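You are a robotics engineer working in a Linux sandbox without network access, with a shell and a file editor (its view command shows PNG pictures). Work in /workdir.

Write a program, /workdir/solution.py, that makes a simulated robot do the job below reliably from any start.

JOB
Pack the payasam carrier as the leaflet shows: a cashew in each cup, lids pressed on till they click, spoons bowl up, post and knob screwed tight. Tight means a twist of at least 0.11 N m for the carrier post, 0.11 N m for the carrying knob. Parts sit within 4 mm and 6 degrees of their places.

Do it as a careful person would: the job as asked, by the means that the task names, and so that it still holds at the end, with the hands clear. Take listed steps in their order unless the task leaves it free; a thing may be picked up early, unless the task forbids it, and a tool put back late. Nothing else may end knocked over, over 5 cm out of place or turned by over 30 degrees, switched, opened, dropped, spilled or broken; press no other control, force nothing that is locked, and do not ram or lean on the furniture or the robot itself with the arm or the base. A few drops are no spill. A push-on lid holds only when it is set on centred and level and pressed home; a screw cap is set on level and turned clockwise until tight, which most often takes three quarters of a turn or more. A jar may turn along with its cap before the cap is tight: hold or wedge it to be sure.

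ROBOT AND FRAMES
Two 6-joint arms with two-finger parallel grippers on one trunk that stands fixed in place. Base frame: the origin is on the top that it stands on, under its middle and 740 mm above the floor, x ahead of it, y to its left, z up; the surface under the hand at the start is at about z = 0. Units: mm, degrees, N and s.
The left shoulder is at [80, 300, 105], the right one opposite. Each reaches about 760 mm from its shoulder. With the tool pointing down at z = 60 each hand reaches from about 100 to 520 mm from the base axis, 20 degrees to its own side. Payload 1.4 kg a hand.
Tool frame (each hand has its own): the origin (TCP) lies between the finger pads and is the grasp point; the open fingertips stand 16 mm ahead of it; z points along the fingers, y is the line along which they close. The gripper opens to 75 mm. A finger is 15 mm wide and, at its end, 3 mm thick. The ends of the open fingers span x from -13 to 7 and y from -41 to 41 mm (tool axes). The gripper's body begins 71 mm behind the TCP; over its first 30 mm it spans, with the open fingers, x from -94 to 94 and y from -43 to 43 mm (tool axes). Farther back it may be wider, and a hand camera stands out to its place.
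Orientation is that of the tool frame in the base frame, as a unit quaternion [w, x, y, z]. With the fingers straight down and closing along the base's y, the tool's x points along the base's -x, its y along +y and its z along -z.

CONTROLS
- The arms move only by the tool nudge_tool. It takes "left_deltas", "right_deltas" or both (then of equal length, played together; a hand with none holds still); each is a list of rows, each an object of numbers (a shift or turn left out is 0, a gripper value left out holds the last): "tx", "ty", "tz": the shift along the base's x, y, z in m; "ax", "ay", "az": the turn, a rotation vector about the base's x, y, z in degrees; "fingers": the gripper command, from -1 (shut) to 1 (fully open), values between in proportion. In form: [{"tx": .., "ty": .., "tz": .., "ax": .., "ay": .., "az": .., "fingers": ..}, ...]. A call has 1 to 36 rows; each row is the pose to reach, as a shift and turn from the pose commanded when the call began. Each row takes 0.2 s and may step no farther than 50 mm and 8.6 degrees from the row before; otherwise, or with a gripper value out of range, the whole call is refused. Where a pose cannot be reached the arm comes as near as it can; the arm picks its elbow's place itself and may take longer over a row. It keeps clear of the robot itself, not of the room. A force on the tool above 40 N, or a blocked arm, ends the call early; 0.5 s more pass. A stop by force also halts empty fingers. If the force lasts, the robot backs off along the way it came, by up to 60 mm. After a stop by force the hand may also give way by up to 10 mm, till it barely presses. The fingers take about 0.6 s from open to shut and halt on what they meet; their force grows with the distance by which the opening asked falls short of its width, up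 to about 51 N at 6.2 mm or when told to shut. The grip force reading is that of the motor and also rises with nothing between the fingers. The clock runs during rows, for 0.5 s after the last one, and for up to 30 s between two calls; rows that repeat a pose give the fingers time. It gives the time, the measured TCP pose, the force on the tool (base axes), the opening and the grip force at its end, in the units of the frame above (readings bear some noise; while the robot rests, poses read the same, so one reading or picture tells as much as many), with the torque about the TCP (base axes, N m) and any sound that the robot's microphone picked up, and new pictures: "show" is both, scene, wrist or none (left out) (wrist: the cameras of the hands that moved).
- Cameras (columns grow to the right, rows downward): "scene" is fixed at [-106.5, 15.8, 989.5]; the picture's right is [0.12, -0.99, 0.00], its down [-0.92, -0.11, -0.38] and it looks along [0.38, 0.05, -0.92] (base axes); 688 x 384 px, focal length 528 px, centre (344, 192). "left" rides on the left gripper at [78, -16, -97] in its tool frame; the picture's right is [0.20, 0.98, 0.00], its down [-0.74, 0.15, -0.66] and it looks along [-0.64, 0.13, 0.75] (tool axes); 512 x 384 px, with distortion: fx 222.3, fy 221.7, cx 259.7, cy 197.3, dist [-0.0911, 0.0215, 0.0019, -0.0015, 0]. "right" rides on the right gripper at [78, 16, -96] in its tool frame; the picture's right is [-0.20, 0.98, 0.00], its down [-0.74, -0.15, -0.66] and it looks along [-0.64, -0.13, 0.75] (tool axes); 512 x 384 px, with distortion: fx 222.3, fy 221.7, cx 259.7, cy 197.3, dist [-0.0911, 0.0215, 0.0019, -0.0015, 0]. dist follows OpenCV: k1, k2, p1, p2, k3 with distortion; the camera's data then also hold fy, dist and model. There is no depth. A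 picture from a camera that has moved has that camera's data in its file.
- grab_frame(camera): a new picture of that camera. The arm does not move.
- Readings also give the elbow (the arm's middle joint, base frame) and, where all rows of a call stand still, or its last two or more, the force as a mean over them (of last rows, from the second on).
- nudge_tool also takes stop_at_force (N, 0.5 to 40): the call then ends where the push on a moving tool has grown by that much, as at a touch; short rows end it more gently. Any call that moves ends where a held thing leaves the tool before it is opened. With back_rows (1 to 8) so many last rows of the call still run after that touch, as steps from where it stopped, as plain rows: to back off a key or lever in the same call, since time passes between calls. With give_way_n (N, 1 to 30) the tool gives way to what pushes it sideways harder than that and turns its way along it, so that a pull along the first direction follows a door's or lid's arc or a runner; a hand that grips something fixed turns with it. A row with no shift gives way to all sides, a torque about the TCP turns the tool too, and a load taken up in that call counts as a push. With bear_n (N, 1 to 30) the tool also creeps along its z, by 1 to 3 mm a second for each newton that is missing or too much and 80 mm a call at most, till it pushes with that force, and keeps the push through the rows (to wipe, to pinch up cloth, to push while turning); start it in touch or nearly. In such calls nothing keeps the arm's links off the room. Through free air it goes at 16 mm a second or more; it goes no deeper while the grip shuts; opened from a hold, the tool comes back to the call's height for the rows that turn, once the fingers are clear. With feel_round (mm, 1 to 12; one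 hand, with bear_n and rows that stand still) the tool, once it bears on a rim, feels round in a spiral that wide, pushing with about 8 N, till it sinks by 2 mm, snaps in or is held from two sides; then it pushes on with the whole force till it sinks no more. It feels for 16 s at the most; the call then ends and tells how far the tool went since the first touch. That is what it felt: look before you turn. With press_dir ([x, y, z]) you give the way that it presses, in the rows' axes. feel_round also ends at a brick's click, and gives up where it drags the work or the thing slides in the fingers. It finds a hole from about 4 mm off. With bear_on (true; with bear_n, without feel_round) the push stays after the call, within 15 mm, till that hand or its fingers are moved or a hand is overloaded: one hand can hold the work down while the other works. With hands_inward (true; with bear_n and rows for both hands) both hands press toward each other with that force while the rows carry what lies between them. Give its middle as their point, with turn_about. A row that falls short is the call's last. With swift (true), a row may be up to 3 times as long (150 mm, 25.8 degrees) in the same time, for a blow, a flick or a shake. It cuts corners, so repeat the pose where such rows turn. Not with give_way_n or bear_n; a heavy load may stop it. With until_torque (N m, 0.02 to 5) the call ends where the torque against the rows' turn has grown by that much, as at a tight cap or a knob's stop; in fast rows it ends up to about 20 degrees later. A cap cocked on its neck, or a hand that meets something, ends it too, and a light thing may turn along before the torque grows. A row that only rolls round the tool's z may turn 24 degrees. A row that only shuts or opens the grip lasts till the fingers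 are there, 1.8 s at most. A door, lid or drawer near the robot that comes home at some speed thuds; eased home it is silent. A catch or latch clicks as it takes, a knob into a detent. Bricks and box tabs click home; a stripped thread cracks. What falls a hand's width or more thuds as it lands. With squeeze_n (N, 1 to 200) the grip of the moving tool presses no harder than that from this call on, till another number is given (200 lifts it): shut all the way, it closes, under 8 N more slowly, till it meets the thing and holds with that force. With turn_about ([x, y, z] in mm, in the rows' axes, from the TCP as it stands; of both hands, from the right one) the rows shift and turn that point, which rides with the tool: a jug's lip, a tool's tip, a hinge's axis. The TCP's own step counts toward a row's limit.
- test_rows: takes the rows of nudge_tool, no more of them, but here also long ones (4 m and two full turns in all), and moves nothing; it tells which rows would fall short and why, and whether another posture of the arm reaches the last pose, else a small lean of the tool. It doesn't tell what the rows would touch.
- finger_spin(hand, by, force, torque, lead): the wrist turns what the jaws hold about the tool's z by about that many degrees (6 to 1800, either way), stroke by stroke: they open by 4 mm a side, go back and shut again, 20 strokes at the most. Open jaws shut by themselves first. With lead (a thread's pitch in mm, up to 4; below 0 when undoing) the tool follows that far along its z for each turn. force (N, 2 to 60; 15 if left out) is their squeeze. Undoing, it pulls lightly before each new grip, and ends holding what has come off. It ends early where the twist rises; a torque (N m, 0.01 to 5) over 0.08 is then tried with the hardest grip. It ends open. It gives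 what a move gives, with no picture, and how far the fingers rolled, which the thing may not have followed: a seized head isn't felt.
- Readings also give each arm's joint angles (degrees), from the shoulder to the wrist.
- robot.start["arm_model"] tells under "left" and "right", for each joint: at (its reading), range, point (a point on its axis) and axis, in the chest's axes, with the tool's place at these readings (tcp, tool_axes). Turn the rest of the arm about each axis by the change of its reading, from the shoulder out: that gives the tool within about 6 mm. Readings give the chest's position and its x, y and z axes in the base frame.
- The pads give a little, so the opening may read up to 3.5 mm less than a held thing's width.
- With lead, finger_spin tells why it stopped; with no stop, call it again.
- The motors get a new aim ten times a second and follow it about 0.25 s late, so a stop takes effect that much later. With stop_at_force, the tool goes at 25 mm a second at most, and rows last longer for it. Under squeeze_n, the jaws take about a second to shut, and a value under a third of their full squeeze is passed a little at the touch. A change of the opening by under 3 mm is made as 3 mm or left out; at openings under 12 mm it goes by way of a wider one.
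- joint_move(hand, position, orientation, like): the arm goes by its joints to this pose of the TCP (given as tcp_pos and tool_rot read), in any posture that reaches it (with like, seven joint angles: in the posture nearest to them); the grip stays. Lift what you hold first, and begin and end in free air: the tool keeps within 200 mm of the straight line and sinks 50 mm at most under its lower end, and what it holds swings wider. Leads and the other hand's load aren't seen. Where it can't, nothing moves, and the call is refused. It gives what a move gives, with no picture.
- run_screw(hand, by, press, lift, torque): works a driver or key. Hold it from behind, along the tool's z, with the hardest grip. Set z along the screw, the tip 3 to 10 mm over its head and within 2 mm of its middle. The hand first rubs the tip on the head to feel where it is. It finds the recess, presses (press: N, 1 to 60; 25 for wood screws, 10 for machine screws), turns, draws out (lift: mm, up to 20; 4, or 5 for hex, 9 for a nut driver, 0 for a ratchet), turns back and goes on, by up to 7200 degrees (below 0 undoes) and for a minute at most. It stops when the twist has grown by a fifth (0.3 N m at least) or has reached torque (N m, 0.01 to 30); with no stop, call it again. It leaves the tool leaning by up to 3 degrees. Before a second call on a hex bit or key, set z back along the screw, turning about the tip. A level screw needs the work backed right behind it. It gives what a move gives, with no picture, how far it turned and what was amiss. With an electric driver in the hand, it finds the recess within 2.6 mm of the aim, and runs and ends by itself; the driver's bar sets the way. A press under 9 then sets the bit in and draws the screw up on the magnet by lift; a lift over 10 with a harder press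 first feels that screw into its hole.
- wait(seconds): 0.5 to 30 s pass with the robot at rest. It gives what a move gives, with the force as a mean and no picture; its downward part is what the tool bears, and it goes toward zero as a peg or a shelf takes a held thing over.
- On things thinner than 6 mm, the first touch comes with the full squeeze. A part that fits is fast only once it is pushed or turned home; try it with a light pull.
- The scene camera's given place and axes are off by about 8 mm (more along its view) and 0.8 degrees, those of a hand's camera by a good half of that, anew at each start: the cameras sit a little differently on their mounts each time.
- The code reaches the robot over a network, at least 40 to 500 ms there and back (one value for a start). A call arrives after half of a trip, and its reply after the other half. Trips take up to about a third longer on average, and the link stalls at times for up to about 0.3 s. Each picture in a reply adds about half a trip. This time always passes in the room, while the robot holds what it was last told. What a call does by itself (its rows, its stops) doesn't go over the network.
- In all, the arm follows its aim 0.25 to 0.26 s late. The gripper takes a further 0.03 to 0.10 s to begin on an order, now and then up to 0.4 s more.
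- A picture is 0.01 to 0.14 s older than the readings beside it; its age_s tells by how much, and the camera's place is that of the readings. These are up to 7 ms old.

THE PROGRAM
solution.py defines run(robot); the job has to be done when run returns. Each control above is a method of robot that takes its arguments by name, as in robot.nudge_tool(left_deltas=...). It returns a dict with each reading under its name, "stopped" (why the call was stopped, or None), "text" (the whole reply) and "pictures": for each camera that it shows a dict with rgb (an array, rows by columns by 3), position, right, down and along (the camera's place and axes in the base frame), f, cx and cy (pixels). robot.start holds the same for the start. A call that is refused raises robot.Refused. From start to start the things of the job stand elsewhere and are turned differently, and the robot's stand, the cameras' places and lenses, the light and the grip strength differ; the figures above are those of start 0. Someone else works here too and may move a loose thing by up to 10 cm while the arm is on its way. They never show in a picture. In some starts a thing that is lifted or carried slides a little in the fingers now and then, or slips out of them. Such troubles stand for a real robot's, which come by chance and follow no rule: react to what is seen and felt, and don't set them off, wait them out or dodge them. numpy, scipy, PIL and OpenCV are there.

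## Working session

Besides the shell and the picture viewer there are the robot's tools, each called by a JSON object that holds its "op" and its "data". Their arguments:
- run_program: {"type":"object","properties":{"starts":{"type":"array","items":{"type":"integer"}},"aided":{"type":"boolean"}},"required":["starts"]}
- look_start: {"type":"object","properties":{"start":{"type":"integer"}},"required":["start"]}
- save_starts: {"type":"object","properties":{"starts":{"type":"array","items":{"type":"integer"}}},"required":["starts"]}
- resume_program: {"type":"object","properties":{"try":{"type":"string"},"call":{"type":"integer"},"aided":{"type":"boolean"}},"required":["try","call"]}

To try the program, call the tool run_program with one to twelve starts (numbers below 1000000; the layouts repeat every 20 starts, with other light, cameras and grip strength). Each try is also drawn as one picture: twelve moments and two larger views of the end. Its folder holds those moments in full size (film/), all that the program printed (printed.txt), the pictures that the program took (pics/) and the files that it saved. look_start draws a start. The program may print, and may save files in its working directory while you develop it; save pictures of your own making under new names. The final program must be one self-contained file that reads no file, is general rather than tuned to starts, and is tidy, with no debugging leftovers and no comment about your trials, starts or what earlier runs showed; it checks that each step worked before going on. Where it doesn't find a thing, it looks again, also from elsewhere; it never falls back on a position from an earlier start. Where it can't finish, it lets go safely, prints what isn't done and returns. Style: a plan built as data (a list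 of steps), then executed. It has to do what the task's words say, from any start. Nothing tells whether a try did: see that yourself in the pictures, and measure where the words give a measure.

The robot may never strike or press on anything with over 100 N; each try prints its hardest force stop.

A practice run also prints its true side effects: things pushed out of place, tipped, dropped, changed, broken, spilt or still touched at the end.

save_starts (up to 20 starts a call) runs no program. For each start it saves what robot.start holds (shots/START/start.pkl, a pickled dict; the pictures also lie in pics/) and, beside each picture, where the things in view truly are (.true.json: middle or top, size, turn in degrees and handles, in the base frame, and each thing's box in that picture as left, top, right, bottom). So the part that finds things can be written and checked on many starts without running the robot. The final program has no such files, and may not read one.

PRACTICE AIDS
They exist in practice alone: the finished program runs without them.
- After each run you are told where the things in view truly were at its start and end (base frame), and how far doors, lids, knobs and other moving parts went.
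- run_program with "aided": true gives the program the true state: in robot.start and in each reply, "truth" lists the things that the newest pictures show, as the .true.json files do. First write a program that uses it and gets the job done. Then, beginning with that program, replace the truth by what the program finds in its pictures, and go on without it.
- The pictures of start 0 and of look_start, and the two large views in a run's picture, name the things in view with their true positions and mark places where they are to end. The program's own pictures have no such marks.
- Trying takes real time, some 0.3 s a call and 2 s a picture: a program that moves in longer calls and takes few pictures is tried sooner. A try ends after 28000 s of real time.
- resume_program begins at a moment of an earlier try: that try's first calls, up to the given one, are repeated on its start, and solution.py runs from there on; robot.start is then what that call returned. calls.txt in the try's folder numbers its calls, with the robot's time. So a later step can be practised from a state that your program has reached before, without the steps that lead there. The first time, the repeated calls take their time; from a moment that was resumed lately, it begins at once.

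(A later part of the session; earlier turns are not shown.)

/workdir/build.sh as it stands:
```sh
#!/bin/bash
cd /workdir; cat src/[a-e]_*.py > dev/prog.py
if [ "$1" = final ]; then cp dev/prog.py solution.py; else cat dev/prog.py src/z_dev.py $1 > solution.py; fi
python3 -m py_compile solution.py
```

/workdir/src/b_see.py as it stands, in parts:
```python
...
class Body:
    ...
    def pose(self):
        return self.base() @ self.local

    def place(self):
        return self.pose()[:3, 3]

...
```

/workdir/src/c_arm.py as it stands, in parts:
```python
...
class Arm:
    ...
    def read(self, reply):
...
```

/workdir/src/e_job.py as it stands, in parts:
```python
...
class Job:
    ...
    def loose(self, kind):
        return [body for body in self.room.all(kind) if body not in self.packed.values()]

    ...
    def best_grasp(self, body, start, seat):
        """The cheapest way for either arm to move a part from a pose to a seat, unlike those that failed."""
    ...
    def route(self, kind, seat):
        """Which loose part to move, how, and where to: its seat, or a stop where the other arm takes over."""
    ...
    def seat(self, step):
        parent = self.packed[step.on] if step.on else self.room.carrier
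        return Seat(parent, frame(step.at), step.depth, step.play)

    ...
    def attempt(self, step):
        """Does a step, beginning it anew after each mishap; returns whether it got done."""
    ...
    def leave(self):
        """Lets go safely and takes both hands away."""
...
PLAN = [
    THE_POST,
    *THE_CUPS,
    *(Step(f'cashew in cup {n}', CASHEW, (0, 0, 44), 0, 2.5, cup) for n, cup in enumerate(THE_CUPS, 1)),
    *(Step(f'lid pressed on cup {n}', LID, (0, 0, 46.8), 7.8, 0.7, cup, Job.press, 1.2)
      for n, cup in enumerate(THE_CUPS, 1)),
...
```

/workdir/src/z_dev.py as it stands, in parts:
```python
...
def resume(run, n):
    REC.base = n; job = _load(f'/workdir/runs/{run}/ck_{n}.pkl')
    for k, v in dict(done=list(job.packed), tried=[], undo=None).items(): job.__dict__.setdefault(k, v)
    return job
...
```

```bash
cd /workdir && sed -n 1,380p src/e_job.py
```

```text
# --------------------------------------------------------------------- job

TILTS = np.arange(-30, 46, 5.)
SWEEP = ((190, -60), (200, 80), (210, 220), (210, 360), (210, 490), (300, 430), (300, 280), (300, 130))
SWEEP_VARIANTS = ((0, 0, 10), (25, 50, -25), (-20, -60, 10), (30, -20, -5))
LOOSE_KINDS = (PLATE, CUP, LID, KNOB, WASHER, POST, SPOON, CASHEW)
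NUDGED = resting(5, 0.1, 3)
DITHER = ((0, 0), (0, 0), (1.5, 0), (-1.5, 0), (0, 1.5), (0, -1.5), (3, 0), (-3, 0))
PITCH, TIGHT = 1.25, 0.18
ARMS_APART = 115
ATTEMPTS = 10


@dataclass
class Seat:
    """Where a part is set: its pose on a parent, and how far above that its foot meets the mouth."""
    parent: Body
    local: np.ndarray
    depth: float = 0
    play: float = 2

    def pose(self):
        return self.parent.pose() @ self.local if self.parent else self.local

    def offset(self, body):
        return apply(inv(self.pose()), body.place())

    def holds(self, body, sunk=0.):
        """Whether a part sits here, this far below where it was set."""
        offset = apply(inv(self.pose()), body.middle()) - body.kind.shape.middle + sunk * UP
        if body.kind is CASHEW:
            return norm(offset[:2]) < 16 and abs(offset[2]) < 9
        local = inv(self.pose()) @ body.pose()
        if body.kind is SPOON:
            return norm(apply(local, BOWL * UP)[:2]) < 6.5 and abs(offset[2]) < 3
        return norm(offset[:2]) < 3.8 and abs(offset[2]) < 3 and lean(local) < 5.5


@dataclass
class Grasp:
    """A way to move a part: the arm, its tilt, its yaws on the part and at the seat, and how far off it closes."""
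    cost: float
    arm: Arm
    tilt: float
    take: float
    leave: float
    shift: np.ndarray = None


def gripping(kind, yaw, tilt):
    """The tool's pose in the frame of a part that it grips, with the fingers' lowest corner on the part."""
    axes, edge = pointing(yaw, tilt), np.clip(0.3 * tilt, -7, 0)
    height = kind.tips + np.maximum(4 * np.sin(tilt * RAD), -(8 + edge) * np.sin(tilt * RAD))
    return frame(np.multiply.outer(height, UP) - axes @ TIP - axes[..., 0] * np.expand_dims(edge, -1), axes)


def slipping(body, swing=6):
    """The doubt about a held part that may have slid or swung in the fingers."""
    shift = lever(body.local[:3, 3] - TIP + 5 * UP)
    return shift @ spread(2, 0.3, 3, 1, swing, 2) @ shift.T


def settling(body):
    """The doubt about a part that was let go and may have dropped or tipped a little."""
    if body.kind is CASHEW:
        return spread(4, 4, 2, 4, 4, 15)
    return spread(1.8, 0.6, 0.2, 2, 4, 2) if body.kind is SPOON else spread(2, 2, 2.5, 4, 4, 4)


class Job:
    def __init__(self, robot):
        self.room = Room(robot)
        self.arms, self.packed, self.done = self.room.arms, {}, []
        self.tried, self.undo = [], None

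    # ---- finding things

    def park(self, arm):
        place = np.array([210, 400 * arm.side, 180])
        if norm(arm.place() - place) > 30:
            self.room.travel(arm, frame(place, pointing(20 * arm.side, 12)), pace=40)

    def call(self, arm):
        """Makes room for this arm."""
        self.park(self.room.other(arm))

    def nearest(self, place):
        return min(self.arms, key=lambda arm: norm(place - arm.chain.points[0]))

    def inspect(self, arm, place, back, height, yaw, tilt=15, doubts=None):
        """Looks at a place from above, turned by yaw from the arm's own heading."""
        yaw += arm.heading(place)
        return self.room.view(arm, place * [1, 1, 0] + spin(yaw) @ (-back, 0, height), yaw, tilt, doubts)

    def find_carrier(self, arm):
        room = self.room
        middle = room.carrier.place()[1] if room.carrier else 0
        for y, z in ((60, 190), (-60, 190), (160, 190), (0, 210), (-130, 180), (250, 190)):
            shot = room.view(arm, (190, middle + y * arm.side, z), -20 * arm.side, 10)
            if room.sees_carrier(shot) or room.catch_carrier(shot):
                return
        raise Trouble('the carrier was not found')

    def calibrate(self, arm):
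        """Has a camera see the carrier from several sides."""
        room, seen = self.room, 0
        self.call(arm)
        self.find_carrier(arm)
        for back, height, yaw, tilt in ((60, 190, 0, 15), (15, 140, 45, 25), (15, 140, -45, 25)) * 3:
            shot = self.inspect(arm, room.carrier.place(), back, height, yaw, tilt)
            seen = seen + 1 if shot.shows(room.carrier) else int(room.catch_carrier(shot))
            if seen == 3:
                return
        raise Trouble(f'the {arm.name} camera cannot follow the carrier')

    def sweep(self, arm, ahead, aside, tilt):
        """Pictures of this arm's half of the table."""
        self.call(arm)
        return [self.room.view(arm, (x + ahead, (y + aside) * arm.side, 175), -25 * arm.side * (y < 100), tilt)
                for x, y in SWEEP]

    def notice(self, shots):
        """Adds the things that are still missing and that these shots show."""
        room = self.room
        for kind in LOOSE_KINDS:
            missing = kind.count - len(room.all(kind))
            if not missing:
                continue
            cov = spread(4, 3, 0.5, 2, 3, 1) if kind is SPOON else resting(3.5, 0.2, 15 * (kind is CASHEW))
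            found = [(score, room.backing(kind, pose, cov, shots), pose)
                     for score, pose in room.search(kind, shots, missing + 1) if score > 0.09]
            for score, support, pose in sorted(found, key=lambda f: -f[0] * f[1])[:missing]:
                if support > kind.clear and score * support > 0.04:
                    room.add(kind, pose, cov)
                    say('NOTICED', kind.name, pose[:3, 3].round(), round(score, 2), round(support, 2))
                    if kind is SPOON and all(norm(b.place() - pose[:3, 3]) > 20 for b in room.all(STAND)):
                        room.add(STAND, frame(pose[:3, 3] - (3, 0, 0)), resting(3))

    def survey(self):
        room, shots = self.room, []
        for arm in self.arms:
            seen = 0
            for yaw, opening in ((25, 75), (25, 50), (10, 62), (40, 75), (0, 55), (30, 65)):
                if seen < 3:
                    room.travel(arm, frame((270, 260 * arm.side, 230), pointing(-yaw * arm.side, 45)), opening, 40)
                    arm.grip(opening)
                    seen += room.see_fingers(arm)
            self.park(arm)
        for arm in self.arms:
            self.calibrate(arm)
            shots += self.sweep(arm, *SWEEP_VARIANTS[0])
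        room.find_trays(shots)
        self.notice(shots)
        self.hunt(lambda: [k for k in LOOSE_KINDS if k is not CASHEW and len(room.all(k)) < k.count], 2)
        far = np.median([b.place()[0] for b in room.all(SPOON)] or room.carrier.place()[0] + 100)
        room.leaflet = np.array([far + 45, room.carrier.place()[1], 0])

    def hunt(self, wanted, rounds):
        """Sweeps the table from other viewpoints for as long as some kinds are wanted."""
        for variant in (SWEEP_VARIANTS[1:] + SWEEP_VARIANTS[:1])[:rounds]:
            for arm in self.arms[::1 if {CUP, CASHEW} & set(wanted()) else -1]:
                if wanted():
                    self.notice(self.sweep(arm, *variant))

    def loose(self, kind):
        return [body for body in self.room.all(kind) if body not in self.packed.values()]

    def seek(self, place):
        """Looks round a place from three sides for whatever is missing."""
        arm = self.nearest(place)
        self.call(arm)
        far = norm((place - arm.chain.points[0])[:2]) > 230
        self.notice([self.inspect(arm, place, 50 if far else -50, 175, yaw, 10 if far else -20) for yaw in (-40, 0, 40)])

    def keep_carrier(self):
        """Finds the carrier again if it is no longer seen where it was."""
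        if self.room.carrier.misses > 1:
            arm = self.nearest(self.room.carrier.place())
            self.call(arm)
            self.find_carrier(arm)

    def take_stock(self, kind):
        """Forgets what is no longer seen, and searches until a loose thing of this kind is known."""
        room = self.room
        self.keep_carrier()
        for body in [b for k in LOOSE_KINDS if k is kind or k is not SPOON for b in self.loose(k) if b.misses > 2]:
            say('LOST', body.kind.name, body.place().round())
            room.bodies.remove(body)
            self.seek(body.place())
        self.hunt(lambda: [] if self.loose(kind) else [kind], 4)
        if not self.loose(kind):
            raise Trouble(f'no {kind.name} was found')

    # ---- choosing grasps

    def costs(self, arm, body, pose, yaws, rise, gap, inside=None):
        """What it costs to have the hand on a part at this pose, for each yaw and tilt."""
        room = self.room
        yaw, tilt = (grid.ravel() for grid in np.meshgrid(yaws, TILTS, indexing='ij'))
        tools = pose @ gripping(body.kind, yaw, tilt)
        margin = arm.postures(np.array([tools, raised(tools, rise)]))[1].reshape(2, -1).min(0)
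        fits = margin > 2
        cost, tools = np.full(len(tools), np.inf), tools[fits]
        if fits.any():
            cloud = hand_cloud(arm, body.kind.width + gap)
            clear = room.clearance(tools, cloud, [body, inside])
            if body.kind is CASHEW and not inside:
                clear = np.minimum(room.clearance(tools, hand_cloud(arm, 17), [body]), np.maximum(clear, 2))
            cramped = np.max([keep - norm((apply(tools, cloud) - each.chain.points[0])[..., :2], axis=2).min(1)
                              for each, keep in ((arm, 85), (room.other(arm), 140))], 0)
            aside = wrapped(bearing(tools[:, :3, 1]) - 90 - arm.heading(pose[:3, 3]))
            cost[fits] = (np.maximum(9 - margin[fits], 0) ** 2 / 8 + np.maximum(8 - clear, 0) ** 2 / 4
                          + np.maximum(cramped / 7, 0) ** 2 + (aside / 60) ** 2 + np.where(clear < 0, np.inf, 0))
        return cost.reshape(len(yaws), -1)

    def shifts(self, body, place):
        """How far off a part the fingers may close: so they sweep a cashew away from a rim."""
        gaps = (place - self.room.rims()[:, :3]) * [1, 1, 0]
        near = norm(gaps, axis=1) + 1
        if body.kind is not CASHEW or near.min(initial=99) > 35:
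            return np.zeros((1, 3))
        return np.outer((0, 4, 8, 12), unit(near ** -4 @ gaps))

    def best_grasp(self, body, start, seat):
        """The cheapest way for either arm to move a part from a pose to a seat, unlike those that failed."""
        kind, found, around = body.kind, [], np.arange(0, 360, 10.)
        takes = np.array(kind.sides, float) if kind.sides else around
        leaves, headings = takes if kind is SPOON else around, takes + bearing(start[:3, 0])
        for arm in self.arms:
            leaving = self.costs(arm, body, seat.pose(), leaves, seat.depth + 10, 10,
                                 seat.parent if kind is CASHEW else None)
            liking = ((TILTS - 12) / 13) ** 2 + sum(
                1 + 5 * np.exp(-(wrapped(headings[:, None] - heading) / 30) ** 2 - ((TILTS - grasp.tilt) / 20) ** 2)
                for grasp, place, heading in self.tried if grasp.arm is arm and norm(place - start[:3, 3]) < 25)
            for shift in self.shifts(body, start[:3, 3]):
                cost = self.costs(arm, body, frame(shift) @ start, takes, 42 if kind is SPOON else 15, 14)
                cost += liking + np.square(shift @ spin(headings) / (3, 5, 1)).sum(1, keepdims=True)
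                cost = cost[:, None] + leaving
                i, j, k = np.unravel_index(cost.argmin(), cost.shape)
                found.append(Grasp(cost[i, j, k], arm, TILTS[k], takes[i], leaves[j], shift))
        return min(found, key=lambda grasp: grasp.cost)

    def clear_spot(self, body):
        """The seat on the table, between the arms, that has most room round it."""
        room = self.room
        spots = np.array([(x, y, 0.) for x in range(150, 261, 20) for y in range(-100, 101, 20)])
        x, y, _, radius = room.obstacles([body]).T
        room_left = (np.hypot(spots[:, :1] - x, spots[:, 1:2] - y) - radius).min(1) - body.kind.shape.radius
        spot = spots[np.argmax(np.minimum(room_left, 40) - 0.05 * norm(spots - (200, 0, 0), axis=1))]
        return Seat(None, frame(spot + room.floor(spot) * UP))

    def spare_seat(self, body):
        """Where a part can be left for a while: a spoon in a free tube, anything else on the table."""
        if body.kind is not SPOON:
            return self.clear_spot(body)
        seats = [self.seat(step) for step in PLAN if step.kind is SPOON and step not in self.packed]
        return min(seats, key=lambda seat: seat.pose()[1, 3])

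    def route(self, kind, seat):
        """Which loose part to move, how, and where to: its seat, or a stop where the other arm takes over."""
        bodies = self.loose(kind)
        bodies = [body for body in bodies if self.room.aboard(body)] or bodies
        options = [(self.best_grasp(body, body.pose(), seat), body) for body in bodies]
        grasp, body = min(options, key=lambda option: option[0].cost + 2 * option[1].misses)
        cost, best = grasp.cost, (body, grasp, seat)
        for body in bodies if cost > 7 else ():
            stop = self.spare_seat(body)
            first, second = self.best_grasp(body, body.pose(), stop), self.best_grasp(body, stop.pose(), seat)
            if first.cost + second.cost + 5 < cost and norm(stop.offset(body)) > 15:
                cost, best = first.cost + second.cost + 5, (body, first, stop)
        if cost == np.inf:
            raise Trouble(f'no arm can bring a {kind.name} there')
        return best

    # ---- taking and leaving

    def take(self, body, grasp):
        room, arm, kind = self.room, grasp.arm, body.kind
        opening = min(kind.width + 15, FULL_OPENING)
        above = kind.shape.height - kind.tips
        close = min(above, 25) + 6

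        def aim(height=0.):
            return frame(grasp.shift + height * UP) @ body.pose() @ gripping(kind, grasp.take, grasp.tilt)

        def check():
            before = bearing(body.pose()[:3, 0])
            if not room.look(arm, {body: resting(5, 0.1, 45) if kind is CASHEW else NUDGED}).shows(body):
                body.misses += 3
                raise Trouble(f'the {kind.name} is not where it was')
            if not kind.sides:
                grasp.take += before - bearing(body.pose()[:3, 0])

        self.call(arm)
        for each in self.arms:
            each.clicked = False
        room.travel(arm, aim(above + 25), max(opening, 45))
        check()
        self.tried.append((grasp, body.place(), grasp.take + bearing(body.pose()[:3, 0])))
        arm.drive(arm.reaching(aim(close)), 12, opening)
        arm.settle(aim(close), 1.5, TIP)
        check()
        if grasp.shift.any():
            arm.settle(aim(close), 0.7, TIP)
            arm.drive(arm.reaching(aim(-1)), 4)
        else:
            arm.drive(arm.reaching(aim(2)), 8)
            arm.settle(aim(), 1.0, TIP)
            room.look(arm)
            arm.settle(aim(), 1.2, TIP)
        self.pinch(arm, body)
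        arm.drive(arm.reaching(raised(arm.pose(), np.array([14, 28, 42] if kind is SPOON else [15]))), 8)
        self.watch(arm)

    def shut(self, arm, body):
        kind = body.kind
        arm.grip(0, squeeze_n=kind.squeeze)
        arm.grip(0)
        if not kind.width - kind.give < arm.width < kind.width + 4:
            self.room.belief.loosen(body, resting(2, 0.1, 5))
            raise Trouble(f'the fingers closed to {arm.width} mm on the {kind.name}')

    def pinch(self, arm, body):
        """Shuts the fingers on a part, which they centre between their pads."""
        kind = body.kind
        self.shut(arm, body)
        local = inv(arm.pose()) @ body.pose()
        pinch = apply(local, (kind.tips + 5) * UP)
        local = twisted(local, np.array([0, -pinch[1], 0, 0, 0, 0]), pinch)
        axis = local[:3, 2]
        local = twisted(local, np.r_[0, 0, 0, np.cross(axis, unit(axis * [1, 0, 1])) / RAD], pinch * [1, 0, 1])
        shift = lever(local[:3, 3] - pinch)
        cov = shift @ spread(0.8, 0.3, 0.8, 0.6, 1.5, 1) @ shift.T
        if kind is CASHEW:
            cov += spread(1, 1, 1, 6, 6, 6)
        body.attach(arm, arm.pose() @ local, cov)
        arm.held = body

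    def holding(self, arm):
        return arm.held and arm.width > arm.held.kind.width - arm.held.kind.give - 2

    def watch(self, arm, helper=None, doubts=None):
        """Checks that the part is still in the fingers and how it sits there, from two sides if there is a helper."""
        room, body = self.room, arm.held
        if not self.holding(arm):
            raise Trouble(f'the {body.kind.name} slipped out of the fingers')
        room.belief.loosen(body, slipping(body) * (0.15 if helper else 0.01))
        shot = room.look(arm, {} if helper and body.kind is SPOON else
                         {body: slipping(body, 25 if body.kind is WASHER else 6), **(doubts or {})})
        return room.look(helper, {body: slipping(body)}) if helper else shot

    def bring_helper(self, grasp, seat):
        """Sets the idle hand where its camera sees the seat from the side; None if there is no such place."""
        room, arm, helper = self.room, grasp.arm, self.room.other(grasp.arm)
        target, heading = seat.pose()[:3, 3], helper.heading(seat.pose()[:3, 3])
        work = np.array([self.carrying(grasp, seat, height) for height in np.linspace(0, seat.depth + 70, 4)])
        busy, cloud = np.vstack(arm.chain.bones(arm.reaching(work))), hand_cloud(helper, FULL_OPENING)
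        poses = np.array([frame(target * [1, 1, 0] + spin(heading + yaw) @ (-back, 0, 0) + height * UP,
                                pointing(heading + yaw, tilt))
                          for back in (95, 115, 135, 160, 190) for height in (125, 150)
                          for tilt in (45, 35, 25, 15, 0) for yaw in (0, 20, -20, 40, -40)])
        joints, margin = helper.postures(poses)
        fits = (margin > 5) & (norm((poses[:, :3, 3] - helper.chain.points[0])[:, :2], axis=1) > 110)
        for pose, bones in zip(poses[fits], helper.chain.bones(joints[fits])):
            if cdist(bones, busy).min() < ARMS_APART or room.clearance(pose, cloud)[0] < 18:
                continue
            path = room.course(helper, pose, FULL_OPENING)
            passed = np.vstack(np.linspace([helper.joints, *path[:-1]], path, 6))
            if cdist(np.vstack(helper.chain.bones(passed)), busy).min() > ARMS_APART - 15:
                helper.drive(path, 35, FULL_OPENING)
                say('  helper', np.flatnonzero((poses == pose).all((1, 2))), round(cdist(bones, busy).min()))
                return helper

    def carrying(self, grasp, seat, height, aside=(0, 0)):
        """The tool's pose that has the held part upright, this far above its seat, and the fingers off the table."""
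        body, goal = grasp.arm.held, seat.pose()
        axes = spin(bearing(goal[:3, 0])) @ pointing(grasp.leave, grasp.tilt)
        place = apply(goal, spin(grasp.leave) @ (*aside, height))
```

```bash
cd /workdir && sed -n 380,740p src/e_job.py; cat src/z_dev.py; cat dev/x4.py dev/ld.py dev/sum.sh dev/tr.sh
```

```text
        place = apply(goal, spin(grasp.leave) @ (*aside, height))
        if body.kind is not CASHEW:
            axes = righting(axes @ body.local[:3, 2], 20) @ axes
        pose = frame(place - axes @ body.local[:3, 3], axes)
        return raised(pose, max(self.room.floor(place) + height - apply(pose, TIP)[2], 0))

    def lower(self, grasp, seat, height, aside=(0, 0), pace=3):
        grasp.arm.drive(grasp.arm.reaching(self.carrying(grasp, seat, height, aside)), pace, pressing=True)

    def stir(self, grasp, seat, height):
        """Circles under light pressure, to let the part find its mouth."""
        ways = [(r * c, r * s) for r, c, s in zip((1.5, 2, 2, 2, 2, 2, 2, 0), *arc(0, 420, 8))]
        grasp.arm.drive(grasp.arm.reaching(np.array([self.carrying(grasp, seat, height, way) for way in ways])),
                        1.5, pressing=True)

    def hover(self, grasp, seat):
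        """Carries the held part to above its seat, and makes sure that the carrier is still there."""
        room, arm = self.room, grasp.arm
        for _ in range(3):
            height = max(seat.depth + 18, TUBE_TOP + 12 - seat.pose()[2, 3])
            room.travel(arm, self.carrying(grasp, seat, height), pace=25)
            if room.sees_carrier(self.watch(arm, doubts={room.carrier: NUDGED})):
                return
            say('  CARRIER?')
            self.find_carrier(arm)
        raise Trouble('the carrier cannot be made out')

    def insert(self, grasp, seat):
        """Lines the held part up over its seat and lets it down, until it goes in; returns the helper, if any."""
        arm, mouth = grasp.arm, seat.depth
        body = arm.held
        self.hover(grasp, seat)
        helper = self.bring_helper(grasp, seat) if seat.play < 2 else None
        self.watch(arm, helper)
        start = body.local
        for aside in DITHER:
            slid = between(start, body.local)
            if body.kind not in (SPOON, CASHEW) and (abs(slid[4]) > 20 or slid[2] < -7):
                raise Trouble(f'the {body.kind.name} has shifted in the fingers')
            arm.drive(arm.reaching(self.carrying(grasp, seat, mouth + 8, aside)), 8)
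            if arm.hindered:
                helper = self.call(arm)
            arm.settle(self.carrying(grasp, seat, mouth + 4, aside), 1.8, body.local[:3, 3])
            self.watch(arm, helper)
            arm.settle(self.carrying(grasp, seat, mouth + 3, aside), seat.play, body.local[:3, 3])
            probe = max(mouth - 8, -3) if body.kind is not CASHEW else 0
            self.lower(grasp, seat, probe, aside)
            say('  first', seat.offset(body).round(1), round(lean(body.pose()), 1), arm.force)
            if mouth and seat.offset(body)[2] > max(mouth - 3, 3) and body.kind is not SPOON:
                self.stir(grasp, seat, probe)
                say('  stirred', seat.offset(body).round(1), round(lean(body.pose()), 1), arm.force)
            self.watch(arm, helper)
            say('  seen', seat.offset(body).round(1), round(lean(body.pose()), 1))
            if body.kind is SPOON:
                if seat.offset(body)[2] < mouth - 3.5 and norm(seat.offset(body)[:2]) < 7:
                    self.prop(grasp, seat)
                    return helper
                continue
            for push in (3, 6):
                if 1.2 < seat.offset(body)[2] < mouth - 2.5 and lean(body.pose()) < 6:
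                    self.lower(grasp, seat, -push, pace=4)
                    self.watch(arm, helper)
                    say('  second', seat.offset(body).round(1), round(lean(body.pose()), 1), arm.force)
            if seat.holds(body):
                return helper
        raise Trouble(f'the {body.kind.name} does not go in')

    def set_down(self, grasp, seat):
        """Stands the held part on the table."""
        arm = grasp.arm
        self.room.travel(arm, self.carrying(grasp, seat, 25), pace=25)
        self.watch(arm)
        arm.drive(arm.reaching(self.carrying(grasp, seat, 12)), 8)
        arm.settle(self.carrying(grasp, seat, 9), 2, arm.held.local[:3, 3])
        self.lower(grasp, seat, -2)

    def bring(self, grasp, seat):
        """Puts the held part on a seat and returns a shot of it there."""
        body = grasp.arm.held
        helper = self.insert(grasp, seat) if seat.parent else self.set_down(grasp, seat)
        shot = self.let_go(grasp.arm, seat)
        if helper and body.kind is SPOON:
            self.room.look(helper, {body: settling(body)})
        return shot

    def prop(self, grasp, seat):
        """Stands a spoon flat against that wall of its tube which its bowl weighs to, so that it stays upright."""
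        arm, body, goal = grasp.arm, grasp.arm.held, seat.pose()
        bowl = apply(body.local, BOWL * UP)

        def foot_first(height):
            pose = self.carrying(grasp, seat, height, (TUBE_PLAY + 2.5, 0))
            return twisted(pose, np.r_[0, 0, 0, -1.7 * goal[:3, 1]], apply(pose, body.local[:3, 3]))

        self.lower(grasp, seat, 18, pace=4)
        arm.drive(arm.reaching(np.array([foot_first(12), foot_first(5)])), 3)
        arm.settle(foot_first(4), 1.2, bowl)
        say('  slid', seat.offset(body).round(1), round(lean(body.pose()), 1), arm.force)
        for height in (0.5, -2.5):
            arm.drive(arm.reaching(foot_first(height)), 3, pressing=True)
        say('  down', seat.offset(body).round(1), (apply(inv(seat.pose()), apply(arm.pose(), bowl))).round(1), arm.force)
        gap = apply(goal, (TUBE_PLAY + 2.5, 0, 0)) - apply(arm.pose(), bowl)
        arm.settle(frame(gap * [1, 1, 0]) @ arm.pose(), 0.6, bowl)
        say('  canted', seat.offset(body).round(1), (apply(inv(seat.pose()), apply(arm.pose(), bowl))).round(1), arm.force)
        if seat.offset(body)[2] > 15:
            raise Trouble('the spoon sticks in its tube')

    def let_go(self, arm, seat):
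        body, arm.held = arm.held, None
        arm.drive(arm.joints)
        pose = body.pose()
        arm.grip(min(body.kind.width + (16 if body.kind is SPOON else 10), FULL_OPENING))
        place = apply(seat.pose(), (TUBE_PLAY, 0, 0) if body.kind is SPOON else seat.offset(body) / 2)
        body.attach(seat.parent, frame(place, righting(pose[:3, 2]) @ pose[:3, :3]), settling(body) / 4)
        return self.withdraw(arm, body)

    def withdraw(self, arm, body):
        arm.rise(body.kind.shape.height - body.kind.tips + 15)
        return self.room.look(arm, {body: settling(body)})

    def confirm(self, arm, shot, body, seat, sunk=0.):
        """Raises if a part is seen to be out of its seat, or missed there; in doubt it is looked at from other sides."""
        for yaw in (30, -30, 0, None):
            say('  placed', seat.offset(body).round(1), apply(inv(seat.pose()) @ body.pose(), BOWL * UP)[:2].round(1) if body.kind is SPOON else '', round(lean(body.pose()), 1), shot.fits.get(body) and round(shot.fits[body].support, 2))
            if shot.shows(body) and seat.holds(body, sunk):
                return
            if yaw is not None:
                self.call(arm)
                shot = self.inspect(arm, body.place(), 25, max(150, body.middle()[2] + 70), yaw, 5, {body: settling(body)})
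        if body.kind is not CASHEW and (body.misses > 2 or not seat.holds(body, sunk)):
            raise Trouble(f'the {body.kind.name} does not sit right')

    def home(self, body):
        """The seat that a loose part can be put back on."""
        if body.kind not in (SPOON, CASHEW) and not self.room.aboard(body):
            return Seat(None, frame(body.place(), spin(bearing(body.pose()[:3, 0]))))

    def set_aside(self, grasp, home):
        """Frees the hand of a part that could not be placed."""
        arm, body = grasp.arm, grasp.arm.held
        self.call(arm)
        seat = home or self.spare_seat(body)
        yaw = grasp.take if home or body.kind is SPOON else arm.heading(seat.pose()[:3, 3])
        self.bring(Grasp(0, arm, grasp.tilt, yaw, yaw), seat)

    def move(self, kind, seat):
        """Brings a loose part to a seat, handing it over on the way if that is easier."""
        for _ in range(3):
            self.take_stock(kind)
            body, grasp, stop = self.route(kind, seat)
            say('ROUTE', kind.name, body.place().round(), stop.pose()[:3, 3].round(), round(grasp.cost, 1), grasp.arm.name, grasp.tilt, round(wrapped(grasp.take + bearing(body.pose()[:3, 0]))), grasp.leave, grasp.shift.round(), 'direct' if stop is seat else 'relay')
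            self.undo = grasp, self.home(body)
            self.take(body, grasp)
            say('  width', grasp.arm.width)
            shot = self.bring(grasp, stop)
            if stop is seat:
                self.confirm(grasp.arm, shot, body, seat)
                return body
        raise Trouble(f'the {kind.name} did not get to its seat')

    def recover(self):
        """After a mishap, sets down what is still held and gets both hands free."""
        for arm in self.arms:
            body = arm.held
            if body:
                arm.grip(0)
            if self.holding(arm):
                arm.rise(15)
                self.set_aside(*self.undo)
                continue
            if body:
                arm.held = None
                body.attach(None, frame(body.place() * [1, 1, 0]), NUDGED)
                body.misses = 3
            arm.grip(min(arm.width + 12, FULL_OPENING))
            arm.rise(np.clip(150 - arm.place()[2], 0, 45))

    # ---- fastening

    def best_swing(self, body):
        """The arm, tilt and yaws that give the widest stroke round a part."""
        found = []
        for arm in self.arms:
            yaws = arm.heading(body.place()) + np.arange(100, -101, -5.)
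            costs = self.costs(arm, body, frame(body.place()), yaws, 5, 12)
            costs -= ((yaws - yaws[20]) / 60)[:, None] ** 2
            for tilt, cost in zip(TILTS, costs.T):
                blocked = np.r_[-1, np.flatnonzero(cost > 2), len(yaws)]
                k = np.diff(blocked).argmax()
                span = yaws[blocked[k] + 1:blocked[k + 1]][:35]
                found.append((len(span) - abs(tilt - 3) / 5, arm, tilt, span))
        return max(found, key=lambda swing: swing[0])[1:]

    def stroke(self, arm, body, yaws, around):
        """Grips a part and turns it through these yaws; returns how far it got and whether it resisted."""
        room, kind = self.room, body.kind
        arm.drive(arm.reaching(around(np.linspace(self.yaw(arm, yaws), yaws[0], len(yaws)))), 12)
        room.look(arm)
        arm.settle(around(yaws[0]), 1.6, TIP)
        self.shut(arm, body)
        turns = (yaws[1:] - yaws[0])[:, None] * [0, 0, PITCH / 360, 0, 0, 1]
        path = arm.reaching(np.array([twisted(arm.pose(), twist, body.place()) for twist in turns]))
        limit = dict(bear_n=6, press_dir=[0, 0, -1], until_torque=TIGHT) if yaws[1] < yaws[0] else {}
        resisted = 'torque' in (arm.drive(path, **limit)['stopped'] or '')
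        turned = yaws[0] - self.yaw(arm, yaws)
        arm.grip(kind.width + 14)
        body.local[2, 3] -= turned / 360 * PITCH
        room.belief.loosen(body, spread(0.1, 0.1, 0.4, 0.1, 0.1, 0))
        room.belief.loosen(room.carrier, resting(0.6, 0, 0.5))
        room.look(arm, {room.carrier: resting(3, 0.1, 15)})
        return turned, resisted

    def yaw(self, arm, near):
        return wrapped(bearing(arm.pose()[:3, 1]) - 90 - np.mean(near)) + np.mean(near)

    def screw(self, body, seat, sink):
        """Turns a part clockwise, stroke by stroke, until it is down and resists."""
        room, kind = self.room, body.kind
        arm, tilt, yaws = self.best_swing(body)
        say('SWING', arm.name, tilt, round(yaws[0]), round(yaws[-1]))

        def around(yaw):
            return frame(body.place()) @ gripping(kind, yaw, tilt + 0 * yaw)

        self.call(arm)
        room.travel(arm, raised(around(yaws[0]), kind.shape.height - kind.tips + 15), kind.width + 16)
        if not room.sees_carrier(room.look(arm, {room.carrier: NUDGED})):
            room.carrier.misses += 2
            raise Trouble('the carrier is not where it was')
        arm.drive(arm.reaching(raised(around(yaws[0]), np.array([20, 10, 2]))), 8)
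        total, stops = 0, 0
        while stops < 2 and total < sink / PITCH * 360 + 900:
            turned, resisted = self.stroke(arm, body, yaws, around)
            total, stops = total + max(turned, 20), stops + 1 if resisted else 0
            say('  stroke', round(turned), resisted, seat.offset(body).round(2), round(lean(body.pose()), 1), arm.torque, room.carrier.place().round(1), round(bearing(room.carrier.pose()[:3, 0]), 1))
        if seat.offset(body)[2] > 2.5 - sink:
            for _ in range(int(min(total, 900) / np.ptp(yaws)) + 1):
                self.stroke(arm, body, yaws[::-1], around)
            self.withdraw(arm, body)
            raise Misfit(f'the {kind.name} does not run down its thread')
        self.confirm(arm, self.withdraw(arm, body), body, seat, sink)

    def press(self, body, seat, sink):
        """Presses a lid home with the shut fingertips, harder and harder until it clicks."""
        room, arm = self.room, self.nearest(body.place())
        top = apply(body.pose(), (0, 0, body.kind.shape.height))
        axes = np.array([pointing(arm.heading(top) + yaw, tilt)
                         for tilt in TILTS[TILTS >= 0] for yaw in (0, 20, -20, 40, -40)])
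        poses = frame(top - axes @ TIP, axes)
        clear = room.clearance(poses, hand_cloud(arm, 0), [body, seat.parent])
        pose = poses[np.argmax((arm.postures(raised(poses, 15))[1] > 6) & (clear > 8))]

        def aim(height):
            return frame(apply(body.pose(), (body.kind.shape.height + height) * UP) - top) @ pose

        self.call(arm)
        room.travel(arm, aim(25), 30)
        if not room.sees_carrier(room.look(arm, {room.carrier: NUDGED})):
            room.carrier.misses += 2
            raise Trouble('the carrier is not where it was')
        arm.drive(arm.reaching(aim(6)), 8, 0)
        arm.grip(0, squeeze_n=25)
        arm.settle(aim(3), 1.2, TIP)
        for force in (12, 18, 24, 30, 30):
            arm.command([arm.joints + arm.lag] * 12, bear_n=force, press_dir=[0, 0, -1])
            say('  press', force, (apply(arm.pose(), TIP) - top).round(1), arm.force)
            if arm.clicked:
                break
        arm.rise(25)
        arm.grip(FULL_OPENING)
        if not arm.clicked:
            room.look(arm, {body: settling(body)})
            raise Misfit('the lid does not click')
        body.attach(seat.parent, raised(seat.pose(), -sink), spread(*[0.3] * 6))

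    # ---- steps

    def seat(self, step):
        parent = self.packed[step.on] if step.on else self.room.carrier
        return Seat(parent, frame(step.at), step.depth, step.play)

    def do(self, step):
        seat = self.seat(step)
        if step not in self.packed:
            self.packed[step] = self.move(step.kind, seat)
        if step.fasten:
            self.keep_carrier()
            step.fasten(self, self.packed[step], seat, step.sink)
        self.done.append(step)

    def attempt(self, step):
        """Does a step, beginning it anew after each mishap; returns whether it got done."""
        self.tried = []
        for mishaps in range(ATTEMPTS):
            try:
                if mishaps:
                    self.recover()
                self.do(step)
                return True
            except (Trouble, self.room.robot.Refused) as trouble:
                say('TROUBLE', trouble)
                print(f'{step.text}: {trouble}')
                if isinstance(trouble, Misfit):
                    self.packed.pop(step, None)
        return False

    def leave(self):
        """Lets go safely and takes both hands away."""
        for tidy in (self.recover, self.recover, *(lambda arm=arm: self.park(arm) for arm in self.arms)):
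            try:
                tidy()
            except (Trouble, self.room.robot.Refused) as trouble:
                print(trouble)


@dataclass(frozen=True)
class Step:
    """One part to pack: where it is set, on the carrier or on an earlier step's part, and what then fastens it."""
    text: str
    kind: Kind
    at: tuple
    depth: float
    play: float = 0.6
    on: 'Step' = None
    fasten: object = None
    sink: float = 0


THE_POST = Step('post screwed on the stud', POST, (0, 0, DECK + 5.4), 5.6, fasten=Job.screw, sink=4.8)
THE_CUPS = [Step(f'cup {n} in its ring', CUP, (*ring, DECK + 1), RING_TOP - DECK - 1, 1.0)
            for n, ring in enumerate(RINGS, 1)]
PLAN = [
    THE_POST,
    *THE_CUPS,
    *(Step(f'cashew in cup {n}', CASHEW, (0, 0, 44), 0, 2.5, cup) for n, cup in enumerate(THE_CUPS, 1)),
    *(Step(f'lid pressed on cup {n}', LID, (0, 0, 46.8), 7.8, 0.7, cup, Job.press, 1.2)
      for n, cup in enumerate(THE_CUPS, 1)),
    Step('keeper plate on the post', PLATE, (0, 0, 60.2), 31.8, on=THE_POST),
    Step('washer on the post', WASHER, (0, 0, 71.8), 20.2, on=THE_POST),
    Step('knob screwed on the post', KNOB, (0, 0, 86.8), 5.4, on=THE_POST, fasten=Job.screw, sink=6.6),
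    *(Step(f'spoon in tube {n}', SPOON, (*tube, DECK + 0.5), TUBE_TOP - DECK, 0.8) for n, tube in enumerate(TUBES, 1)),
]


def run(robot):
    job = Job(robot)
    try:
        job.survey()
        for step in PLAN:
            if not job.attempt(step):
                break
    except (Trouble, robot.Refused) as trouble:
        print(trouble)
    job.leave()
    missing = [step.text for step in PLAN if step not in job.done]
    print('Not done: ' + '; '.join(missing) if missing else 'The carrier is packed.')


import pickle as _pk, time as _tm, traceback as _tb, io as _io
class _Rec:
    def __init__(s, robot):
        s._r, s.log, s.start, s.Refused, s.base = robot, [], robot.start, robot.Refused, 0
    def __getattr__(s, name):
        if name.startswith('_'): raise AttributeError(name)
        f = getattr(s._r, name)
        def call(**kw):
            rep = f(**kw); keep = dict(rep)
            if rep.get('pictures'):
                keep['pictures'] = {c: {**p, 'rgb': None} for c, p in rep['pictures'].items()}
            s.log.append((name, kw, keep))
            odd = [l for l in rep['text'].split('\n') if l and not l.startswith(('left_', 'right_', 'left joints', 'right joints', 'time', 'chest', 'pic', 'truth'))]
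            key = ' '.join(odd)[:60]; same = key == getattr(s, '_key', None) and 'reach' in key; s._key = key
            if name != 'grab_frame' and (rep['stopped'] or odd) and not same: say('  !', ' | '.join(odd)[:300], [k for k in rep if 'sound' in k or 'heard' in k])
            return rep
        return call
_KINDS = {k.name: k for k in list(globals().values()) if isinstance(k, Kind)}
_CLS = {k: v for k, v in globals().items() if isinstance(v, type) and v.__module__ == __name__}
def say(*a):
    with open('trace.txt', 'a') as f: print(REC.base + len(REC.log), *a, file=f)
def _dump(obj, name):
    class P(_pk.Pickler):
        def persistent_id(s, o):
            if isinstance(o, Kind): return 'K' + o.name
            if isinstance(o, _Rec): return 'R'
            if isinstance(o, Step): return 'S%d' % PLAN.index(o)
            if isinstance(o, type) and _CLS.get(o.__name__) is o: return 'C' + o.__name__
    with open(name, 'wb') as f: P(f).dump(obj)
def _load(name):
    class U(_pk.Unpickler):
        def persistent_load(s, p): return REC if p == 'R' else PLAN[int(p[1:])] if p[0] == 'S' else (_KINDS if p[0] == 'K' else _CLS)[p[1:]]
    return U(open(name, 'rb')).load()
def ckpt(job, name=''):
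    n = REC.base + len(REC.log); _dump(job, f'ck_{n}.pkl'); say('CKPT', name)
def resume(run, n):
    REC.base = n; job = _load(f'/workdir/runs/{run}/ck_{n}.pkl')
    for k, v in dict(done=list(job.packed), tried=[], undo=None).items(): job.__dict__.setdefault(k, v)
    return job
def truth(name, near):
    for n, kw, r in REC.log[::-1]:
        if n == 'grab_frame' and r.get('truth'):
            c = [t for t in r['truth'] if name in t['name']]
            if c:
                t = min(c, key=lambda t: norm(np.array(t['centre']) - near)); return t['centre'], t['tilt'], t['yaw']
            return
_NAMES = dict(cup='payasam cup', lid='cup lid', post='carrier post', knob='knob', washer='washer', plate='keeper', spoon='spoon', cashew='cashew')
_CAR = [None]
def _err(room, b):
    c = truth('carrier base', 0); _CAR[0] = c = c or _CAR[0]
    t = truth(_NAMES[b.kind.name], b.middle())
    if not (t and c and room.carrier): return ''
    e = b.middle() - room.carrier.middle() - (np.array(t[0]) - c[0])
    return f'ERR{e.round(0)} {t[1]}/{lean(b.pose()):.0f}' if norm(e) < 40 else ''
def _true(job, step):
    b = job.packed.get(step); c = truth('carrier base', 0) or _CAR[0]
    t = b and truth(_NAMES[b.kind.name], b.middle())
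    if t and c:
        at = np.array(step.at, float) + (step.on.at if step.on else 0)
        d = np.array(t[0]) - apply(frame(np.array(c[0]) * [1, 1, 0], spin(wrapped(c[2], 90))), at)
        say('TRUE', b.kind.name, d[:2].round(1), t[0][2], 'tilt', t[1], 'yaw', round(wrapped(t[2] - c[2], 90)))
def finish(job):
    for step in PLAN:
        if step not in job.done and not job.attempt(step): break
    job.leave(); print('done', len(job.done))
_attempt = Job.attempt
def _attempt2(self, step):
    if not self.done and not self.packed: ckpt(self, 'survey')
    say('STEP', PLAN.index(step), step.text); r = _attempt(self, step); _true(self, step); ckpt(self, f'after {PLAN.index(step)} {r}'); return r
Job.attempt = _attempt2
def _draw(room, shot, s=1.5):
    im = cv2.resize(np.clip((shot.image / 20) ** 2 - 8, 0, 255).astype(np.uint8)[:, :, ::-1], None, fx=s, fy=s, interpolation=cv2.INTER_CUBIC); tx = []
    for b, f in shot.fits.items():
        P = outline(shot, b.kind.shape, b.pose(), room.screens(shot, b), 4)[0]
        if not len(P) or not f: continue
        U = shot.project(P)
        for u, v in U: cv2.circle(im, (int((u + .5) * s * 16 - 8), int((v + .5) * s * 16 - 8)), 7, (0, 255, 0) if f.support > b.kind.clear else (0, 0, 255), -1, cv2.LINE_AA, 4)
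    im = im[::-1, ::-1].copy(); n = REC.base + len(REC.log)
    cv2.putText(im, str(n), (5, 20), 0, .7, (0, 0, 255), 2); cv2.imwrite(f'o_{n:04d}.jpg', im, [1, 88])
_look = Room.look
def _look2(self, arm, doubts=None):
    before = {b: b.local.copy() for b in self.bodies}; p0 = arm.place()
    shot = _look(self, arm, doubts); _draw(self, shot)
    say('  look', arm.name[0], (arm.place() - p0).round(1), *[f'{b.kind.name}:{f.support:.2f}/{f.share:.1f}' + (f'>{between(before[b], b.local).round(1)}' if norm(between(before[b], b.local)) > 1 else '') for b, f in shot.fits.items() if f and (b in (doubts or {}) or b is arm.held or b is self.carrier or f.support < b.kind.clear and f.share > .5 or norm(between(before[b], b.local)) > 3)], *[_err(self, a.held) for a in self.arms if a.held])
    return shot
Room.look = _look2
_settle = Arm.settle
def _settle2(self, goal, tolerance, point=(0, 0, 0), *a, **k):
    n = len(REC.log); e0 = apply(self.pose(), point) - apply(goal, point); r = _settle(self, goal, tolerance, point, *a, **k)
    say('  settle', len(REC.log) - n, e0.round(1), '->', (apply(self.pose(), point) - apply(goal, point)).round(1), between(goal, self.pose())[3:].round(1)); return r
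Arm.settle = _settle2
_run = run
def run(robot):
    np.set_printoptions(suppress=True, linewidth=200)
    rec, t0, c0 = _Rec(robot), _tm.time(), _tm.process_time()
    globals()['REC'] = rec
    try: globals().get('experiment', _run)(rec)
    except Exception: say(_tb.format_exc()); print(_tb.format_exc()[-600:])
    _pk.dump((dict(robot.start), rec.log), open('log.pkl', 'wb'))
    print('real', round(_tm.time() - t0), 'cpu', round(_tm.process_time() - c0))
def experiment(robot):
    finish(resume('019_start12', 983))
"""load a checkpoint offline"""
import sys; sys.path.insert(0,'/workdir/dev')
src=open('/workdir/dev/prog.py').read()+open('/workdir/src/z_dev.py').read()
exec(src)
np.set_printoptions(suppress=True,linewidth=200)
class _R: start=None; Refused=Exception
REC=_Rec(_R())
def say(*a): print(*a)
#!/bin/bash
# summary of full runs
for d in /workdir/runs/$1_start*; do echo "== ${d##*_} last: $(grep CKPT $d/trace.txt | tail -1)"; grep -E 'STEP|TRUE|TROUBLE|LOST|CARRIER|relay|other arm|Trace|Error|  !' $d/trace.txt | grep -v "snap\|click" | sed 's/  */ /g; s/\[ /[/g' | awk '/STEP/{printf " |%s",$3; next} /TRUE/{x=$4;y=$5;gsub(/[][]/,"",x);gsub(/[][]/,"",y); r=sqrt(x*x+y*y); if($3!="cashew" && (r>2.9||$(NF-2)>2||($3=="spoon"&&($NF>3||$NF<-3)))) printf " T%.1f/t%s/y%s",r,$(NF-2),$NF; next} /relay/{printf " relay"; next} /other arm/{printf " GUARD"; next} /  ?!/{printf " {%s %s}",$1,substr($0,index($0,"!")+2,48); next} {printf " <%s>",$0}' | fold -w 400; echo; done
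#!/bin/bash
# tr.sh run from to [pattern to drop]
awk -v a=$2 -v b=$3 '$1+0>=a && $1+0<=b' /workdir/runs/$1/trace.txt | sed 's/  */ /g; s/\[ /[/g; s/ \]/]/g; s/np.float64//g' | grep -v -E "${4:-XXXX}" | cut -c1-${W:-170}
```

```bash
cd /workdir && export OMP_NUM_THREADS=1 && ./build.sh && cat > dev/t26.py <<'E'
exec(open('/workdir/dev/ld.py').read())
import time
for run,n,i in (('027_start16',410,5),('027_start16',505,6),('027_start17',395,5),('027_start9',663,14),('027_start0',723,14)):
    job=resume(run,n)
    st=[s for s in PLAN if s not in job.done][0]
    t=time.time()
    print(run,n,st.text,[ (b.place().round(),b.misses) for b in job.loose(st.kind)])
    try:
        b,g,stop=job.route(st.kind,job.seat(st))
        print('  ',b.place().round(),round(g.cost,1),g.arm.name,g.tilt,g.take,g.leave,g.shift.round(),stop.pose()[:3,3].round(),round(time.time()-t,1))
    except Trouble as e: print('  ',e)
    for b in job.loose(st.kind):
        g=job.best_grasp(b,b.pose(),job.seat(st)); print('     ',b.place().round(),round(g.cost,1),g.arm.name,g.tilt,g.take,g.shift.round())
E
python3 dev/t26.py; for r in 027_start16 027_start17 027_start9 027_start0; do grep CKPT runs/$r/trace.txt | tr '\n' ';'; echo; done
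```

```text
027_start16 410 cashew in cup 3 [(array([143., 360.,  -0.]), 0), (array([377., 193.,   4.]), 0)]
   [377. 193.   4.] 5.3 left 30.0 170.0 350.0 [-4.  0.  0.] [231.  65.  52.] 5.5
      [143. 360.  -0.] 21.7 left -25.0 180.0 [-0. -0.  0.]
      [377. 193.   4.] 5.3 left 30.0 170.0 [-4.  0.  0.]
027_start16 505 cashew in cup 4 [(array([143., 360.,  -0.]), 0)]
   [143. 360.  -0.] 22.3 left -15.0 170.0 290.0 [-4. -0.  0.] [234. -15.  51.] 8.1
      [143. 360.  -0.] 22.3 left -15.0 170.0 [-4. -0.  0.]
027_start17 395 cashew in cup 2 [(array([375., 390.,   4.]), 0), (array([142., 218.,  -0.]), 0)]
   [375. 390.   4.] 3.9 left 20.0 0.0 10.0 [-4. -0.  0.] [305. -12.  51.] 5.9
      [375. 390.   4.] 3.9 left 20.0 0.0 [-4. -0.  0.]
      [142. 218.  -0.] 14.7 left 10.0 20.0 [-0.  0.  0.]
027_start9 663 washer on the post [(array([ 343., -498.,    4.]), 0)]
   [ 343. -498.    4.] 1.9 right 10.0 290.0 280.0 [0. 0. 0.] [ 309. -178.   79.] 0.5
      [ 343. -498.    4.] 1.9 right 10.0 290.0 [0. 0. 0.]
027_start0 723 washer on the post [(array([ 367., -261.,    4.]), 0)]
   [ 367. -261.    4.] 7.0 right 25.0 50.0 0.0 [0. 0. 0.] [314.  71.  79.] 0.6
      [ 367. -261.    4.] 7.0 right 25.0 50.0 [0. 0. 0.]
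69 CKPT survey;205 CKPT after 0 True;238 CKPT after 1 True;285 CKPT after 2 True;323 CKPT after 3 True;358 CKPT after 4 True;384 CKPT after 5 True;410 CKPT after 6 True;505 CKPT after 7 True;517 CKPT after 8 False;
69 CKPT survey;210 CKPT after 0 True;244 CKPT after 1 True;281 CKPT after 2 True;317 CKPT after 3 True;366 CKPT after 4 True;395 CKPT after 5 True;518 CKPT after 6 False;
69 CKPT survey;194 CKPT after 0 True;226 CKPT after 1 True;258 CKPT after 2 True;299 CKPT after 3 True;339 CKPT after 4 True;373 CKPT after 5 True;400 CKPT after 6 True;424 CKPT after 7 True;451 CKPT after 8 True;494 CKPT after 9 True;549 CKPT after 10 True;589 CKPT after 11 True;629 CKPT after 12 True;663 CKPT after 13 True;933 CKPT after 14 False;
69 CKPT survey;218 CKPT after 0 True;249 CKPT after 1 True;288 CKPT after 2 True;331 CKPT after 3 True;368 CKPT after 4 True;396 CKPT after 5 True;420 CKPT after 6 True;451 CKPT after 7 True;474 CKPT after 8 True;527 CKPT after 9 True;590 CKPT after 10 True;635 CKPT after 11 True;684 CKPT after 12 True;723 CKPT after 13 True;794 CKPT after 14 True;960 CKPT after 15 True;1035 CKPT after 16 True;1082 CKPT after 17 True;1128 CKPT after 18 True;1778 CKPT after 19 False;
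```

```bash
cd /workdir && cat > dev/x9.py <<'E'
_CANDS = [('027_start16', 410, 9), ('027_start17', 395, 9), ('027_start9', 663, 16), ('027_start0', 723, 16)]
def experiment(robot):
    def gap(c):
        j = resume(*c[:2]); return sum(norm(a.reading[:3, 3] - robot.start[a.name + '_tcp_pos']) for a in j.arms)
    c = min(_CANDS, key=gap); print(c, gap(c))
    job = resume(*c[:2])
    for step in PLAN[:c[2]]:
        if step not in job.done and not job.attempt(step): break
    job.leave(); print('done', len(job.done))
E
./build.sh dev/x9.py; sed -i "s/grep -v \"snap\\\\|click\"/grep -v \"snap\\\\|click\\\\|so far\\\\|torque grew\"/" dev/sum.sh; cat dev/sum.sh | cut -c1-300; head -3 runs/027_start16/calls.txt; sed -n 409,412p runs/027_start16/calls.txt
```

```text
#!/bin/bash
# summary of full runs
for d in /workdir/runs/$1_start*; do echo "== ${d##*_} last: $(grep CKPT $d/trace.txt | tail -1)"; grep -E 'STEP|TRUE|TROUBLE|LOST|CARRIER|relay|other arm|Trace|Error|  !' $d/trace.txt | grep -v "snap\|click\|so far\|torque grew" | sed 's/  */ /g; s/\[ /[/g' | awk '/STEP/{printf " |%s",$3; next} /TR
1 3.3 s nudge_tool
2 4.1 s nudge_tool
3 4.3 s grab_frame
409 733.2 s nudge_tool
410 733.5 s grab_frame
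411 741.2 s nudge_tool
412 741.5 s grab_frame
```

{"op": "resume_program", "data": {"try": "027_start16", "call": 410, "aided": true}}

```text
start 16: the program ran to its end; ended at 1010 s after 152 calls; force stops 0; side effects: none; picture: runs/029_start16/film.png
truly, at the start (base frame, mm): carrier base middle [273.0, 25.0, 22.0], turned -88.0 degrees; fried cashew middle [197.0, 375.0, 9.0], turned 90.0 degrees; payasam spoon middle [359.0, -144.0, 56.0], turned -93.0 degrees; payasam cup middle [257.0, 326.0, 32.0], turned -142.0 degrees; fried cashew middle [144.0, 359.0, 5.0], turned -78.0 degrees; payasam spoon middle [356.0, -194.0, 56.0], turned -93.0 degrees; fried cashew middle [379.0, 193.0, 9.0], turned -169.0 degrees; payasam spoon middle [354.0, -244.0, 56.0], turned -93.0 degrees; payasam cup middle [303.0, 240.0, 32.0], turned -83.0 degrees; fried cashew middle [323.0, 401.0, 9.0], turned -2.0 degrees; payasam spoon middle [351.0, -294.0, 56.0], turned -93.0 degrees; keeper plate middle [200.0, -329.0, 10.0], turned 87.0 degrees; thick washer middle [287.0, -298.0, 8.0], turned 87.0 degrees; cup lid middle [198.0, -140.0, 10.0], turned 87.0 degrees; cup lid middle [193.0, -225.0, 10.0], turned 87.0 degrees; cup lid middle [282.0, -145.0, 10.0], turned 87.0 degrees
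truly, at the end (base frame, mm): carrier base middle [273.0, 25.0, 22.0], turned -88.0 degrees; payasam cup middle [234.0, -16.0, 35.0], turned 32.0 degrees; payasam spoon middle [359.0, -144.0, 56.0], turned -93.0 degrees; payasam cup middle [311.0, 67.0, 35.0], turned -159.0 degrees; fried cashew middle [138.0, 355.0, 5.0], turned -149.0 degrees; payasam spoon middle [356.0, -194.0, 56.0], turned -93.0 degrees; payasam cup middle [314.0, -13.0, 35.0], turned -29.0 degrees; payasam spoon middle [354.0, -244.0, 56.0], turned -93.0 degrees; payasam cup middle [230.0, 63.0, 35.0], turned -137.0 degrees; payasam spoon middle [351.0, -294.0, 56.0], turned -93.0 degrees; keeper plate middle [200.0, -329.0, 10.0], turned 87.0 degrees; thick washer middle [287.0, -298.0, 8.0], turned 87.0 degrees; cup lid middle [198.0, -140.0, 10.0], turned 87.0 degrees; cup lid middle [193.0, -225.0, 10.0], turned 87.0 degrees; cup lid middle [282.0, -145.0, 10.0], turned 87.0 degrees; cup lid middle [277.0, -230.0, 10.0], turned 87.0 degrees
('027_start16', 410, 9) 0.5236067977499776
cashew in cup 4: something is in the left hand's way
cashew in cup 4: something is in the left hand's way
cashew in cup 4: something is in the left hand's way
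cashew in cup 4: something is in the left hand's way
cashew in cup 4: the cashew slipped out of the fingers
cashew in cup 4: something is in the left hand's way
cashew in cup 4: something is in the left hand's way
cashew in cup 4: something is in the left hand's way
cashew in cup 4: something is in the left hand's way
cashew in cup 4: something is in the left hand's way
done 8
real 268 cpu 85
```

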